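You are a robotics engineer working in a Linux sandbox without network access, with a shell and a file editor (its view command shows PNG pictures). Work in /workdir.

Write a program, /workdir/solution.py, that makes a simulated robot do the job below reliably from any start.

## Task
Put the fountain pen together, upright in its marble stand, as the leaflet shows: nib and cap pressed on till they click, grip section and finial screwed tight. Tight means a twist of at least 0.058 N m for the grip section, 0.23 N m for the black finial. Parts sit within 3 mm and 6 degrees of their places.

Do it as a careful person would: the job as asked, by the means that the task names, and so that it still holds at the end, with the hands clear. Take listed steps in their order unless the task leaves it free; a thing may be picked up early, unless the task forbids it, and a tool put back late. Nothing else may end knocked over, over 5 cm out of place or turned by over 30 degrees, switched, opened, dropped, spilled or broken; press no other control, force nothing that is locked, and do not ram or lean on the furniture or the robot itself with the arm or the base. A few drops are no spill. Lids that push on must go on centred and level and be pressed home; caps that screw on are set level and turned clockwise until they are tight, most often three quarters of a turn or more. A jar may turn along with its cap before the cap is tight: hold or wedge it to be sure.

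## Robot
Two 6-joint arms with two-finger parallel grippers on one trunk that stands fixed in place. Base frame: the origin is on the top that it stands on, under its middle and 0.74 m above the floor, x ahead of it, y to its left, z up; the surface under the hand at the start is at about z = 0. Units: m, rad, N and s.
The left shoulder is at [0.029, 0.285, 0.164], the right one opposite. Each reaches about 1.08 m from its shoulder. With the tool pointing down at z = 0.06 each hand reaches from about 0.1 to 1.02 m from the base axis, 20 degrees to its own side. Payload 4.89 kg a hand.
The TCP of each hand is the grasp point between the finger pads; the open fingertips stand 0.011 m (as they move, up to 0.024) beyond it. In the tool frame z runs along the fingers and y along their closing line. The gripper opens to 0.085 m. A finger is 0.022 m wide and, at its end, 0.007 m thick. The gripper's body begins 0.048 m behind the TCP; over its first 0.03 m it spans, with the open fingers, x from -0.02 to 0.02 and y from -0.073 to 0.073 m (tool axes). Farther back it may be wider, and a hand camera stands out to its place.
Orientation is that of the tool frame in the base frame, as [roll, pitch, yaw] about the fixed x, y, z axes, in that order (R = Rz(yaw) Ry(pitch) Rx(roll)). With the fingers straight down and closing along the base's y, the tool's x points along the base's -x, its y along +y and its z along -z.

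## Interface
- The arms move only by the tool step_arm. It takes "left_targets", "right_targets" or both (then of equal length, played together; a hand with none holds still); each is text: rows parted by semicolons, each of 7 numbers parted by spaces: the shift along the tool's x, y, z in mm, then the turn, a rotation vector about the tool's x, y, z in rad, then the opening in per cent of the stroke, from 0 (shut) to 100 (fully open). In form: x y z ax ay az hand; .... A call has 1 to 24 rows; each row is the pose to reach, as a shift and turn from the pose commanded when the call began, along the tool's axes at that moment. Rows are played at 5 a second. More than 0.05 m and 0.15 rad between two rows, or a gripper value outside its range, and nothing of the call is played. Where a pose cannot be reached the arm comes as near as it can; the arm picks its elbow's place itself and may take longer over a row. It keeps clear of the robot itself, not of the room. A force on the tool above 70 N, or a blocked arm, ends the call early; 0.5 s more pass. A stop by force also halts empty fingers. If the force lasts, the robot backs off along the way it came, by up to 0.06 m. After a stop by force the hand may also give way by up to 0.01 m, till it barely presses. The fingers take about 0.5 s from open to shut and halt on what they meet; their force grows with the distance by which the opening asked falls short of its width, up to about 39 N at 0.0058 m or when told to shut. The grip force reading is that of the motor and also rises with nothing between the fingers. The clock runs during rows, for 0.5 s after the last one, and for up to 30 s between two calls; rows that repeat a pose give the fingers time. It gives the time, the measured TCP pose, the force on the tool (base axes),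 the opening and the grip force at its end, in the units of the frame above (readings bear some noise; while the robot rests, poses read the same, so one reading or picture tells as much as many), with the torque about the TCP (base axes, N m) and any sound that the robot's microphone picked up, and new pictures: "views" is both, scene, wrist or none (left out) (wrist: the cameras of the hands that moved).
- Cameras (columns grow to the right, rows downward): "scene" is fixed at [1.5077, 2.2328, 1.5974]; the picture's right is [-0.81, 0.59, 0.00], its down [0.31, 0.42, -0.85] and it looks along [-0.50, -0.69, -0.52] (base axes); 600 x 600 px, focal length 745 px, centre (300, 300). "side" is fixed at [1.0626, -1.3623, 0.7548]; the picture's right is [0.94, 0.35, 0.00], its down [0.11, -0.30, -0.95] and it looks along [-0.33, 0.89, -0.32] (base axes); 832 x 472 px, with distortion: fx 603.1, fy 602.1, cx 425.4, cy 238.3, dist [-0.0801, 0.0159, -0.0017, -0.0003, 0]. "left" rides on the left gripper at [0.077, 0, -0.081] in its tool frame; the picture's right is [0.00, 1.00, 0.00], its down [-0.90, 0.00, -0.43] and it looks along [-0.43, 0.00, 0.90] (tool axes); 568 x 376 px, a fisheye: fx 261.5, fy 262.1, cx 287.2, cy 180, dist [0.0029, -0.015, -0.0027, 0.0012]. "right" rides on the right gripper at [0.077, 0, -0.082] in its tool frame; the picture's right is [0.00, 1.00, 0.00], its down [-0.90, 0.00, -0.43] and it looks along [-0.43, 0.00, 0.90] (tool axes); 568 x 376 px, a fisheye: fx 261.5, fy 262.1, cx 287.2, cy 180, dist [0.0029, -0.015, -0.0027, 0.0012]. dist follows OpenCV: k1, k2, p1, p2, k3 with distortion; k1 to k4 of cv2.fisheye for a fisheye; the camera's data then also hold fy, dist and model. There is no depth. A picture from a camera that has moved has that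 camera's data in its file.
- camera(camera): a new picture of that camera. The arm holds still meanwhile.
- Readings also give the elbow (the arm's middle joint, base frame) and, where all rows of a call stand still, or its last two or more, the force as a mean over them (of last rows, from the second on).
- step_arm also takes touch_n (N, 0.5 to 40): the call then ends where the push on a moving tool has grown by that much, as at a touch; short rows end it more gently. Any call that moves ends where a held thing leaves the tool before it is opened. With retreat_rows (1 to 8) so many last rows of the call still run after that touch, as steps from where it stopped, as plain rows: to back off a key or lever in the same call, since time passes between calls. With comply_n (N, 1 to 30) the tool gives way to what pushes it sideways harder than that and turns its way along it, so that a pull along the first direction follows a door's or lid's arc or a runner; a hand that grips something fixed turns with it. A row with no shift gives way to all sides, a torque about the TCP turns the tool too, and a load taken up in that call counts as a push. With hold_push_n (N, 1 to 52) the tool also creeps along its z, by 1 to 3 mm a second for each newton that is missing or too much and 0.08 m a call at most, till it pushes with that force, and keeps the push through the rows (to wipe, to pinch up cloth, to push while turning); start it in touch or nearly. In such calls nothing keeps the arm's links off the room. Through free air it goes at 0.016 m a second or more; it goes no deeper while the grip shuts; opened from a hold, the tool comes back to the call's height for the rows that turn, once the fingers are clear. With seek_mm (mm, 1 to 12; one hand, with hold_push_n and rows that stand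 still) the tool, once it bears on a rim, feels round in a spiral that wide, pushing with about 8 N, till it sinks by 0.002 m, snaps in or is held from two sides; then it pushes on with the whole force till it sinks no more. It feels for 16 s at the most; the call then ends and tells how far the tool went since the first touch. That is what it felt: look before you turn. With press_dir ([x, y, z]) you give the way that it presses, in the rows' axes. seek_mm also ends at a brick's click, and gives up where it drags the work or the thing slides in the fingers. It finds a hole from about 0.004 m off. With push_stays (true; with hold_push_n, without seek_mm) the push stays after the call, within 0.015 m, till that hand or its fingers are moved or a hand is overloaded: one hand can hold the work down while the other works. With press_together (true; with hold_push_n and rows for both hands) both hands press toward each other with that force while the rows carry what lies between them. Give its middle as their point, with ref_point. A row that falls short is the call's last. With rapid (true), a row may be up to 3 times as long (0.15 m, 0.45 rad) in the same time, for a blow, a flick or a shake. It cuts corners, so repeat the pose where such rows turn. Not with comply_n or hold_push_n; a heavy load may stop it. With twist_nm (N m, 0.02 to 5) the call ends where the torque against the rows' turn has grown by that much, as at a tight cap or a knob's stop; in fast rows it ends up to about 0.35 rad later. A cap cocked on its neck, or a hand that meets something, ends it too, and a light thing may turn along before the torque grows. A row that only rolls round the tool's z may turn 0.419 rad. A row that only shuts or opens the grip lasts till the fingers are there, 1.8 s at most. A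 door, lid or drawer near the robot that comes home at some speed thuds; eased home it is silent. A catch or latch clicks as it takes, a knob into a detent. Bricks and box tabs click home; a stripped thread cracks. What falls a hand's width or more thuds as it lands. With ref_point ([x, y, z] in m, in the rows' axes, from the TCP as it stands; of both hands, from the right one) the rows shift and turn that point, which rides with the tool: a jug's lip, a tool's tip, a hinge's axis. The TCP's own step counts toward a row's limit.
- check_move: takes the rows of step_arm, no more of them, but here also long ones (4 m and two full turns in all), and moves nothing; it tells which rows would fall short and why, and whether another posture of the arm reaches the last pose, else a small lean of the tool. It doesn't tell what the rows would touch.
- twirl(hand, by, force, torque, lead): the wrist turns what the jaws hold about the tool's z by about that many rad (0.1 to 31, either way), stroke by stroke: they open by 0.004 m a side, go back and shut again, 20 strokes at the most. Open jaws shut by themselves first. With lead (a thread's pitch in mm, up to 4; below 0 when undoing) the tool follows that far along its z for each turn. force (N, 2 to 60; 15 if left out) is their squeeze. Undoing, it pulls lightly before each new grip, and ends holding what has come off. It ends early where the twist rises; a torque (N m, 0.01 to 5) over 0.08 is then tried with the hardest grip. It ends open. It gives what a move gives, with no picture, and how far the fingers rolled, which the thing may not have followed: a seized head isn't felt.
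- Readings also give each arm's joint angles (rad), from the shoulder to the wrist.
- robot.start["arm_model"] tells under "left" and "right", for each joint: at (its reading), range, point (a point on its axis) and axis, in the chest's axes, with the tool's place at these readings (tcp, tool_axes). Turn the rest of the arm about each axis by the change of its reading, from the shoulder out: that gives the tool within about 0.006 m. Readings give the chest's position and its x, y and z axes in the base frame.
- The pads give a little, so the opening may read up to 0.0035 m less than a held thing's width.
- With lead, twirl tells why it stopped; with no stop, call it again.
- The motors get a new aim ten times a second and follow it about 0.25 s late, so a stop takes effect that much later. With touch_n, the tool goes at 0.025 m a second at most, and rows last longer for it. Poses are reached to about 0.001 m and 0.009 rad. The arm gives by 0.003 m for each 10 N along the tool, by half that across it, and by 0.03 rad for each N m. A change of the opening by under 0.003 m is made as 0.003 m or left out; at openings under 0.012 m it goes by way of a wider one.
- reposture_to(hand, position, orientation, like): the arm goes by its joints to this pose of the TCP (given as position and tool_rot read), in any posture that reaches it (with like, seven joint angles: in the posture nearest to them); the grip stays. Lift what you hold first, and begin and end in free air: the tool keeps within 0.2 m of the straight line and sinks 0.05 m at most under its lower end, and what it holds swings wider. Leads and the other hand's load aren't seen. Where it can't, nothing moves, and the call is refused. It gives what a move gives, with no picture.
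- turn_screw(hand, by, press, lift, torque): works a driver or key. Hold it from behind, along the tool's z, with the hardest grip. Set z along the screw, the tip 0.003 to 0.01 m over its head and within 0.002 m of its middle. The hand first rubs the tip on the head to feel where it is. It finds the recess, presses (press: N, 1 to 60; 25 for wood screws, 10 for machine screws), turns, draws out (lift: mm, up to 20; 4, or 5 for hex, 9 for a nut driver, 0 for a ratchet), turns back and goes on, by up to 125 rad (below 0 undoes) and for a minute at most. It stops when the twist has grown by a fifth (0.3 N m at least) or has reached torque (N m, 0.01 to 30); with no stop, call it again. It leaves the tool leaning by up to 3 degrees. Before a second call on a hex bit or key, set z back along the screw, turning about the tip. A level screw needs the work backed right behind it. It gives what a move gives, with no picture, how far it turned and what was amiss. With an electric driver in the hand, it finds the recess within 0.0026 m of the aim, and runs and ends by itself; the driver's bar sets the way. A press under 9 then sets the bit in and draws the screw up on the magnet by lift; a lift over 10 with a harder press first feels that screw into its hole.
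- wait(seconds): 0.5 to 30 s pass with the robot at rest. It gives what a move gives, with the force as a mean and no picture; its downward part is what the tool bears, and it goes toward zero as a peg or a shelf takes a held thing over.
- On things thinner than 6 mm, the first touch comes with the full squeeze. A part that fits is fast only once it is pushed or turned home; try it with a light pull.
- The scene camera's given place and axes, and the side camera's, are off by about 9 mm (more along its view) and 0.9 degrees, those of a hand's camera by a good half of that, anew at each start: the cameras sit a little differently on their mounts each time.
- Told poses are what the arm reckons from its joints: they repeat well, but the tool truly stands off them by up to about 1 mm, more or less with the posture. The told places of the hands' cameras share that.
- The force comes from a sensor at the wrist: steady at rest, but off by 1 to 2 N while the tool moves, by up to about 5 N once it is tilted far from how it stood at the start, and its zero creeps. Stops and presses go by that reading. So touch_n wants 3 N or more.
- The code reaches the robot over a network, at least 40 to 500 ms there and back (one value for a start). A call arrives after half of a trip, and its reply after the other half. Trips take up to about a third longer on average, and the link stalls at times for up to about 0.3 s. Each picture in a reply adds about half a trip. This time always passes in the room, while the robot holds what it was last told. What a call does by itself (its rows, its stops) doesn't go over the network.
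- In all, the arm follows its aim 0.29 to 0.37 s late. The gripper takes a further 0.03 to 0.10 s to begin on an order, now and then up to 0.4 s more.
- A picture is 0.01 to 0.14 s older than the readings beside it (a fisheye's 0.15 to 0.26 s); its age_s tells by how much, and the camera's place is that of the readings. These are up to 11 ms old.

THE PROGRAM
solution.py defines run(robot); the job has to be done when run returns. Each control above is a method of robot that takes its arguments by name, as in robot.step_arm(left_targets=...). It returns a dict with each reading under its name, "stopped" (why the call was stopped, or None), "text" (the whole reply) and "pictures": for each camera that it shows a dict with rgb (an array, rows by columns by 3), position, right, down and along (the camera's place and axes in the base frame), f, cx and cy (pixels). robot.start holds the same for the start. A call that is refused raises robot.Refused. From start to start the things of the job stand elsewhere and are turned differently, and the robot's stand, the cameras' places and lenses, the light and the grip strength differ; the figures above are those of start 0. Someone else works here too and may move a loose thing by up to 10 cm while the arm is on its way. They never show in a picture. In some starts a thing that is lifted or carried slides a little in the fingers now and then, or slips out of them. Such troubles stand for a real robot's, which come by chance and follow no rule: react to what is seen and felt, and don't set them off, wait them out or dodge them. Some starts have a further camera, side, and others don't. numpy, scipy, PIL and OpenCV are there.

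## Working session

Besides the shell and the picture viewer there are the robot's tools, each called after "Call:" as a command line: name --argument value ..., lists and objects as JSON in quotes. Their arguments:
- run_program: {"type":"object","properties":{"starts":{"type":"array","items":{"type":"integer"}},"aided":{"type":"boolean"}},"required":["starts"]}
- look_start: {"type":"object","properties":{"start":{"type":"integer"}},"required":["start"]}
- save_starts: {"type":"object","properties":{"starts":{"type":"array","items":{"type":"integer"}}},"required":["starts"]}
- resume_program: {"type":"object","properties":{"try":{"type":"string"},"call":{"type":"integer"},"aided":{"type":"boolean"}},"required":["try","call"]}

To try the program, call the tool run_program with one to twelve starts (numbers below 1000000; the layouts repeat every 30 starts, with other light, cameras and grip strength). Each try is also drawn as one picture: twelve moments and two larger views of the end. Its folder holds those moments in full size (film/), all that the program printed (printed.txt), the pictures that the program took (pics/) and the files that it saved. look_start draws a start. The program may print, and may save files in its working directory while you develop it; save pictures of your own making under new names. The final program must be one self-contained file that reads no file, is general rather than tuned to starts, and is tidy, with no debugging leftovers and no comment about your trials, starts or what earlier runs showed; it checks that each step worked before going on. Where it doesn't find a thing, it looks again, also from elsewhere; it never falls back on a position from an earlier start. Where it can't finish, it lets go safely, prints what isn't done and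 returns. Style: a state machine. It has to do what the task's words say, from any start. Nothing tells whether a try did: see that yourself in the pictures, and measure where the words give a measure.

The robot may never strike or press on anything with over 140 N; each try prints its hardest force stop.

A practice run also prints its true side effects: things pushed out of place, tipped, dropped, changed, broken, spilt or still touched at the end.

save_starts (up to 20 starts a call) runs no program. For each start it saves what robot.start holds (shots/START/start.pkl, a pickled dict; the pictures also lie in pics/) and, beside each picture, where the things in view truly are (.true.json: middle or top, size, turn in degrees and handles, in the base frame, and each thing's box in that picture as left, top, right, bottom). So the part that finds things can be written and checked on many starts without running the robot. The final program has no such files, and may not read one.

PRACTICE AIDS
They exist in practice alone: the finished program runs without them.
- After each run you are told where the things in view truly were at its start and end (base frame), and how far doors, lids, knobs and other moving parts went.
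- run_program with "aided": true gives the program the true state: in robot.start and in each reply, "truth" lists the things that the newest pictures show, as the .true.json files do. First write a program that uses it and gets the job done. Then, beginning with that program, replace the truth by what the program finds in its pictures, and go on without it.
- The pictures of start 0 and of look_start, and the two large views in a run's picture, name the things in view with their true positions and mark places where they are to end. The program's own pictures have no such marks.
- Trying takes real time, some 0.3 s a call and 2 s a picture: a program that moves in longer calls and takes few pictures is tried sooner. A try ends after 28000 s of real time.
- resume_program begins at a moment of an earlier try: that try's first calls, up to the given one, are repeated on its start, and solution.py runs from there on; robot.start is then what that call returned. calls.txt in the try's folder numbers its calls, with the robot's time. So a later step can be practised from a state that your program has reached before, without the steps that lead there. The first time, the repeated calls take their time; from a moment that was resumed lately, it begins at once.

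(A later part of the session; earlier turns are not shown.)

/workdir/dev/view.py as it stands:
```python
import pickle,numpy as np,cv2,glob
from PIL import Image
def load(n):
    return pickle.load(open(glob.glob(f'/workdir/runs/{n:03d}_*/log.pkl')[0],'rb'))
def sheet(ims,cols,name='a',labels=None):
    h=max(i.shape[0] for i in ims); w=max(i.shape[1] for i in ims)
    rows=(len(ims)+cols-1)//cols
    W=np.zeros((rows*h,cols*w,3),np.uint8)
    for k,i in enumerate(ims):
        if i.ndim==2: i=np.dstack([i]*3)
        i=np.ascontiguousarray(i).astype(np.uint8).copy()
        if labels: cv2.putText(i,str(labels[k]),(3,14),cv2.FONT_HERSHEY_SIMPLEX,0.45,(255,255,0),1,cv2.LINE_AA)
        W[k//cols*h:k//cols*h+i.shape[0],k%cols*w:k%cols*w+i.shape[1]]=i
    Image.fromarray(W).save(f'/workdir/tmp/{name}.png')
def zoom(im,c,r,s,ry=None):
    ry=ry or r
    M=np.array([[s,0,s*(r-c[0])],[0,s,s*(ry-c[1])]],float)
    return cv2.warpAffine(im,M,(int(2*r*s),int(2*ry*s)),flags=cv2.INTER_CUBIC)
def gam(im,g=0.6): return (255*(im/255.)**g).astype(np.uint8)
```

View /workdir/tmp/a.png

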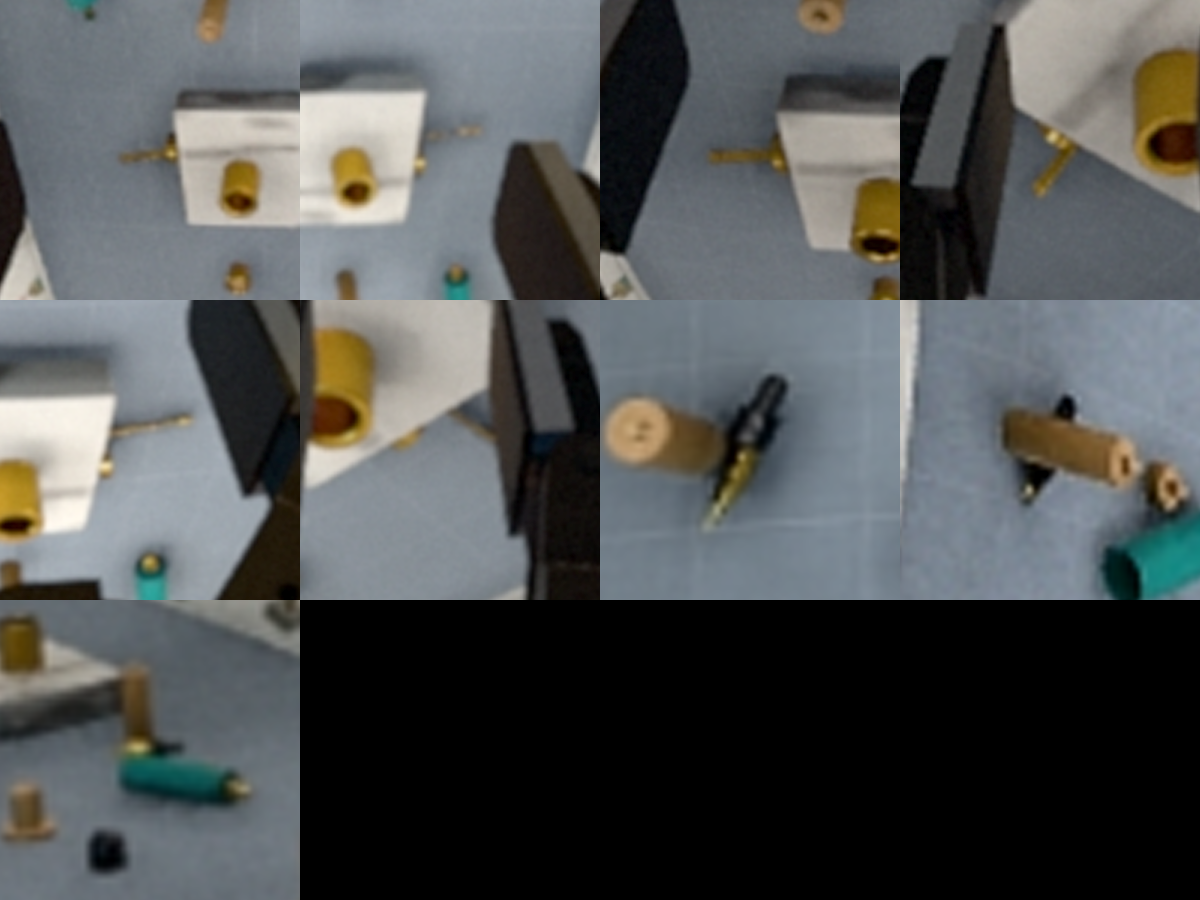

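```bash
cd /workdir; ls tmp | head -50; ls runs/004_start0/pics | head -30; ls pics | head
```

```text
V5.pkl
V6.pkl
V6r.pkl
a.png
b.png
clip117_-60.png
clip117_60.png
clip297_-60.png
clip297_60.png
g106.png
g1_0.txt
g1_1.txt
g1a.txt
g1b.txt
g286.png
montage.py
n-110.png
n-70.png
n110.png
n70.png
surveys.pkl
000_left.json
000_left.png
000_right.json
000_right.png
000_scene.json
000_scene.png
000_side.json
000_side.png
005_left.json
005_left.png
007_left.json
007_left.png
010_left.json
010_left.png
012_left.json
012_left.png
014_left.json
014_left.png
016_left.json
016_left.png
019_left.json
019_left.png
021_left.json
021_left.png
023_left.json
023_left.png
025_left.json
025_left.png
028_left.json
028_left.png
```

```bash
cd /workdir/dev; python - <<'EOF'
from view import *
fs=sorted(glob.glob('/workdir/runs/004_start0/pics/0*_left.png')+glob.glob('/workdir/runs/004_start0/pics/0*_right.png'))
print(len(fs))
sheet([cv2.resize(np.array(Image.open(f))[...,:3],(227,150)) for f in fs],6,labels=[f.split('/')[-1][:-4] for f in fs])
EOF
```

```text
15
```

View /workdir/tmp/a.png

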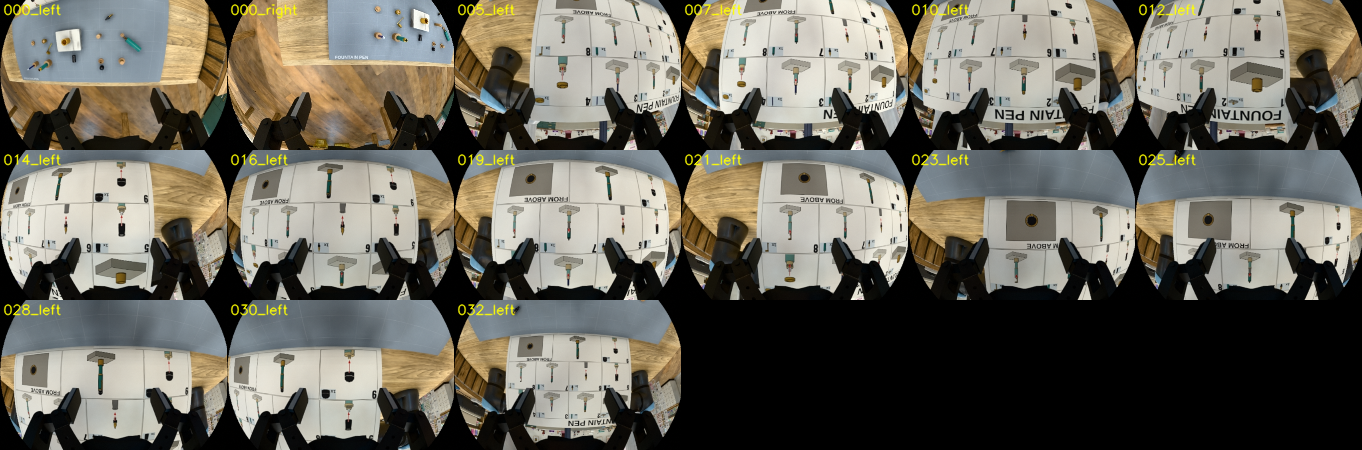

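```bash
cd /workdir/dev; python - <<'EOF'
from view import *
L=lambda n: np.array(Image.open(f'/workdir/runs/004_start0/pics/{n:03d}_left.png'))[::-1,::-1,:3]
sheet([zoom(L(16),(260,215),200,2,110),zoom(L(23),(250,235),200,2,110)],1)
EOF
```

```text
(no output)
```

View /workdir/tmp/a.png

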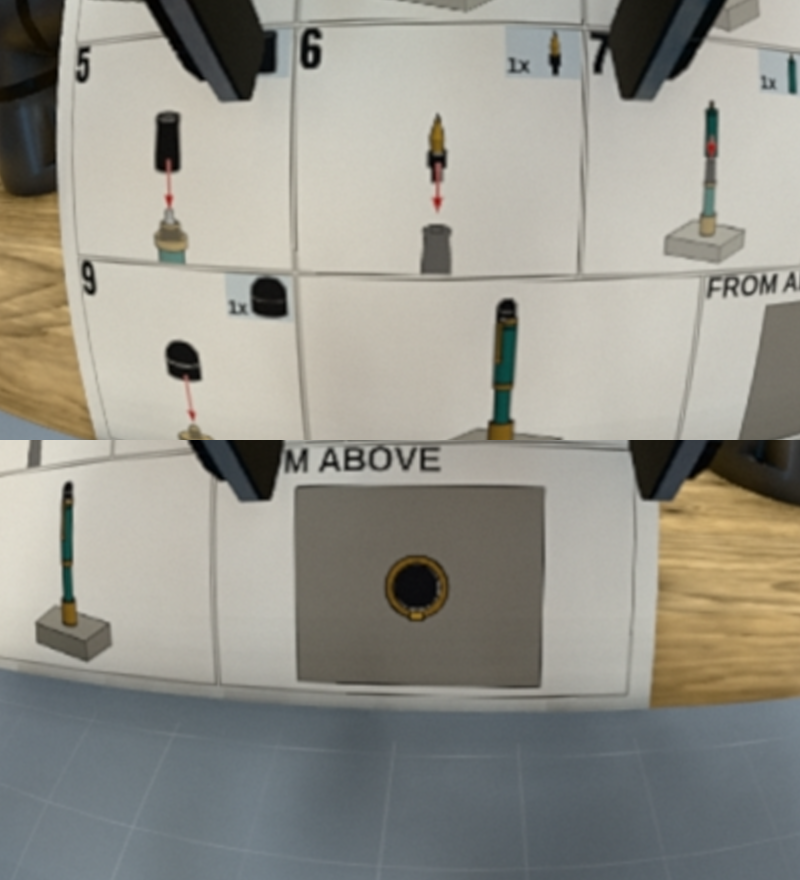

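```bash
cd /workdir; cat runs/022_start0/solution.py | tail -32; echo ------; cat runs/023_start0/solution.py | tail -32; echo -----; tail -25 runs/020_start0/solution.py; tail -22 runs/020_start0/printed.txt | cut -c1-170; echo ----; cat dev/n2.py | head -30
```

```text
exec(open('/workdir/dev/exp.py').read())
def run(robot):
    x=Y(robot,(21,'finial_in')); rig,scene,mover=x.rig,x.scene,x.mover; B=scene.board
    scene.place[CLIP]=scene.on_axis(CLIP.seat,-96)
    h,o,arc=x.hold(CAP,0.109,FINIAL,3); x.tr(o,'finial','clip','cap')
    G=x.above(h,FINIAL,3,azs=(arc[0],)); x.brief(h,'above'); x.save('held')
    stroke=min(arc[1],170); n=int(stroke/20)+1; total=0
    for k in range(30):
        rig.jaws(h,0); T0=rig.tool(h); t0=rig.torque(h)[2]
        r=rig.rows(h,[pose([0,0,0.0004*j/n])@turn(EZ,stroke*j/n) for j in range(1,n+1)],twist_nm=0.1)
        d=np.degrees(rotvec(inv(T0)@rig.tool(h))[2]); total+=d
        print('%d %.0f Tz %.2f Fz %.1f z %.1f'%(k,total,rig.torque(h)[2]-t0,rig.force(h)[2],(rig.tool(h)[2,3]-B[2,3])*1e3),(r['stopped'] or '')[:20],end='')
        if k%3==0 or r['stopped']: x.tr(o,'finial','clip','cap')
        else: print()
        rig.jaws(h,FINIAL.width+GAPE); rig.rows(h,[turn(EZ,-d*j/n) for j in range(1,n+1)])
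        if r['stopped']: break
    x.save('snug')
    for k in range(6):
        rig.jaws(h,0); T0=rig.tool(h); t0=rig.torque(h)[2]
        r=rig.rows(h,[turn(EZ,2*j) for j in range(1,8)]+[turn(EZ,14)]*3)
        print('Tz %.2f'%(rig.torque(h)[2]-t0),end=''); x.tr(o,'finial','clip','cap')
------
exec(open('/workdir/dev/exp.py').read())
def run(robot):
    x=Y(robot,(22,'snug')); rig,scene,mover=x.rig,x.scene,x.mover; B=scene.board
    h,o='right','left'
    if rig.width(h)<0.022: h,o=o,h
    def tq(n=3):
        out=[]
        for i in range(n):
            rig.call('wait',seconds=0.5)
            out.append([rig.torque(k)[2]+np.cross(rig.tool(k)[:3,3]-B[:3,3],rig.force(k))[2] for k in (h,o)])
        return np.array(out)
    z=tq(6); print('zero',z.T.round(2).tolist()); z=z.mean(0)
    rig.jaws(h,0); print('shut',(tq()-z).T.round(2).tolist(),end=''); x.tr(o,'finial','cap')
    for k in range(10):
        r=rig.rows(h,[turn(EZ,2*j) for j in range(1,4)]+[turn(EZ,6)]*2)
        print('+6 %.2f'%(rig.torque(h)[2]-z[0]),(tq(2)-z).T.round(2).tolist(),end=''); x.tr(o,'finial','cap')
    rig.jaws(h,FINIAL.width+GAPE); print('open',(tq(3)-z).T.round(2).tolist(),end=''); x.tr(o,'finial','cap')
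    rig.rows(h,[turn(EZ,-20*j) for j in range(1,4)])
    r=rig.call('twirl',hand=h,by=0.8,force=60,torque=0.3); print([l for l in r['text'].splitlines() if not l.startswith(('left','right','chest','clock'))]); x.tr(o,'finial','cap')
-----
exec(open('/workdir/dev/exp.py').read())
def run(robot):
    x=Y(robot,(19,'nib_in')); rig,scene,mover=x.rig,x.scene,x.mover; B=scene.board
    h,o='left','right'
    G=x.above(h,NIB,10); x.brief(h,'above'); rig.jaws(h,0); x.brief(h,'shut')
    rig.rows(h,[turn(EZ,5*j) for j in range(1,9)]); x.brief(h,'turn'); x.tr(o,'nib','grip')
    for f in (4,10,20,30):
        r=rig.rows(h,[pose()]*8,hold_push_n=f); x.brief(h,'press %d'%f); x.tr(o,'nib','grip')
    rig.jaws(h,NIB.width+GAPE); rig.shift(h,0.001*EZ); rig.jaws(h,0); x.brief(h,'regrip')
    r=rig.rows(h,[turn(EZ,-5*j) for j in range(1,9)]); x.brief(h,'turn'); x.tr(o,'nib','grip')
    r=rig.shift(h,0.003*EZ,step=0.001,touch_n=3); x.brief(h,'pull'); x.tr(o,'nib','grip','barrel')
    r=rig.rows(h,[pose()]*8,hold_push_n=20); x.brief(h,'press'); 
    rig.jaws(h,NIB.width+GAPE); rig.shift(h,0.05*EZ); x.see(o,NIB,'nib'); x.save('nib_on')
    x.find(CAP,np.array([0.525,0.235]))
    h=x.pick(CAP,name='cap'); x.carry(h); o=OTHER[h]
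    x.align(h,0.162,'cap'); x.align(h,0.131,'cap'); x.down(h,CAP.release,touch=4); x.tr(o,'cap','grip','nib')
    x.release(h,'cap'); x.save('cap_in')
    G=x.above(h,CAP,45); x.brief(h,'above'); rig.jaws(h,0); x.brief(h,'shut')
    for f in (4,10,20,30):
        r=rig.rows(h,[pose()]*8,hold_push_n=f); x.brief(h,'press %d'%f); x.tr(o,'cap')
    rig.jaws(h,CAP.width+GAPE); rig.shift(h,0.05*EZ); x.see(o,CAP,'cap'); x.save('cap_on')
    truth teal pen cap [0.506, 0.0, 0.146] 157.0 0 [0.108, 0.184]
on pen [-0.1  0.3 97.6] tilt 2.3 spin -50 [  0.73 100.07] axis [-0.  -0.1 -0.   4.5 -4.2]
STATE cap_in call 363
above      t612 l [  0.2   0.3 167. ]  F [0.5, -0.3, -0.5] T [0.04, 0.09, 0.0] w28.4 g0  
shut       t613 l [  0.2   0.3 167.1]  F [0.4, -0.3, 0.0] T [0.01, 0.08, 0.01] w19.7 g39  
press 4    t615 l [  0.6  -0.2 166.8]  F [0.4, -0.2, 4.1] T [0.03, 0.11, 0.01] w19.7 g39  
   >> taken ['taken']
       pen cap [0.506, 0.0] y157.0 t0 z0.108
press 10   t618 l [  0.6  -0.2 166.7]  F [0.2, -0.2, 10.1] T [0.03, 0.1, 0.01] w19.7 g38  
   >> taken ['taken']
       pen cap [0.506, 0.0] y157.0 t0 z0.108
   >> heard: snap ['heard']
press 20   t620 l [  1.   -0.5 165.6]  F [-0.9, 0.2, 18.6] T [0.07, 0.19, 0.01] w19.7 g39  
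   >> taken ['taken']
       pen cap [0.507, -0.001] y157.0 t0 z0.107
press 30   t622 l [  1.9  -1.3 165.1]  F [-0.8, 0.0, 30.7] T [0.16, 0.17, 0.0] w19.2 g39  
   >> taken ['taken']
       pen cap [0.508, -0.001] y158.0 t1 z0.107
   >> taken ['taken']
    truth teal pen cap [0.506, -0.001, 0.145] 158.0 0 [0.107, 0.183]
on pen [-0.   0.  96.6] tilt 3.4 spin -50 [ 0.8  95.83] axis [-0.1 -0.1 -0.   6.8 -5.1]
STATE cap_on call 383
----
from n1 import *

sel=[v for v in views(20) if v.tag in('cap on',)]+[v for v in views(21) if v.tag in('pocket clip on','black finial on')][::2]+[v for v in views(21) if v.tag=='pocket clip over'][3:4]+views(22)[-1:]+views(22)[:1]
ims=[]
for v in sel:
    B=v.board; bodies=[(p.shape,B@pose(p.seat*EZ)) for p in (CAP,BAND,BARREL)]
    names=[t['name'] for t in v.truth if abs(t['centre'][0]-0.505)<0.01 and abs(t['centre'][1])<0.01 and t['tilt']<3]
    if 'pocket clip' in names and v.tag!='pocket clip over': bodies.append((CLIP.shape,B@pose(CLIP.seat*EZ)@turn(EZ,-97)))
    if 'black finial' in names: bodies.append((FINIAL.shape,B@pose((0.167 if v.tag=='tr' else 0.173)*EZ)))
    def model(x):
        A=about(apply(B,0.04*EZ),[0,0,0,x[6],x[7],0])
        return [(v.T@nudge(x[:6]),[(s,A@T@pose(z*EZ)) for (s,T),z in zip(bodies,x[8:])]+[(SOCKET,B),(MARBLE,B)]+[(s,B@T) for s,T in PEGS],[(SHEET,B)]+v.hands())]
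    f=Fit([v],model,[0.001]*3+[0.003]*3+[0.01]*2+[0.002,0.0002,0.0002,0.002,0.002][:len(bodies)],(8,6,4,3,2,2)); m=model(f.x)[0]
    print(v.tag,(f.x[8:]*1e3).round(2),(f.spread[8:]*1e3).round(2),[round(f.support(i)[0],2) for i in range(len(bodies))])
    ims.append(draw(v,m[0],m[1],m[2],apply(B,[0,0,0.15]),85,2.2))
sheet(ims,4)
```

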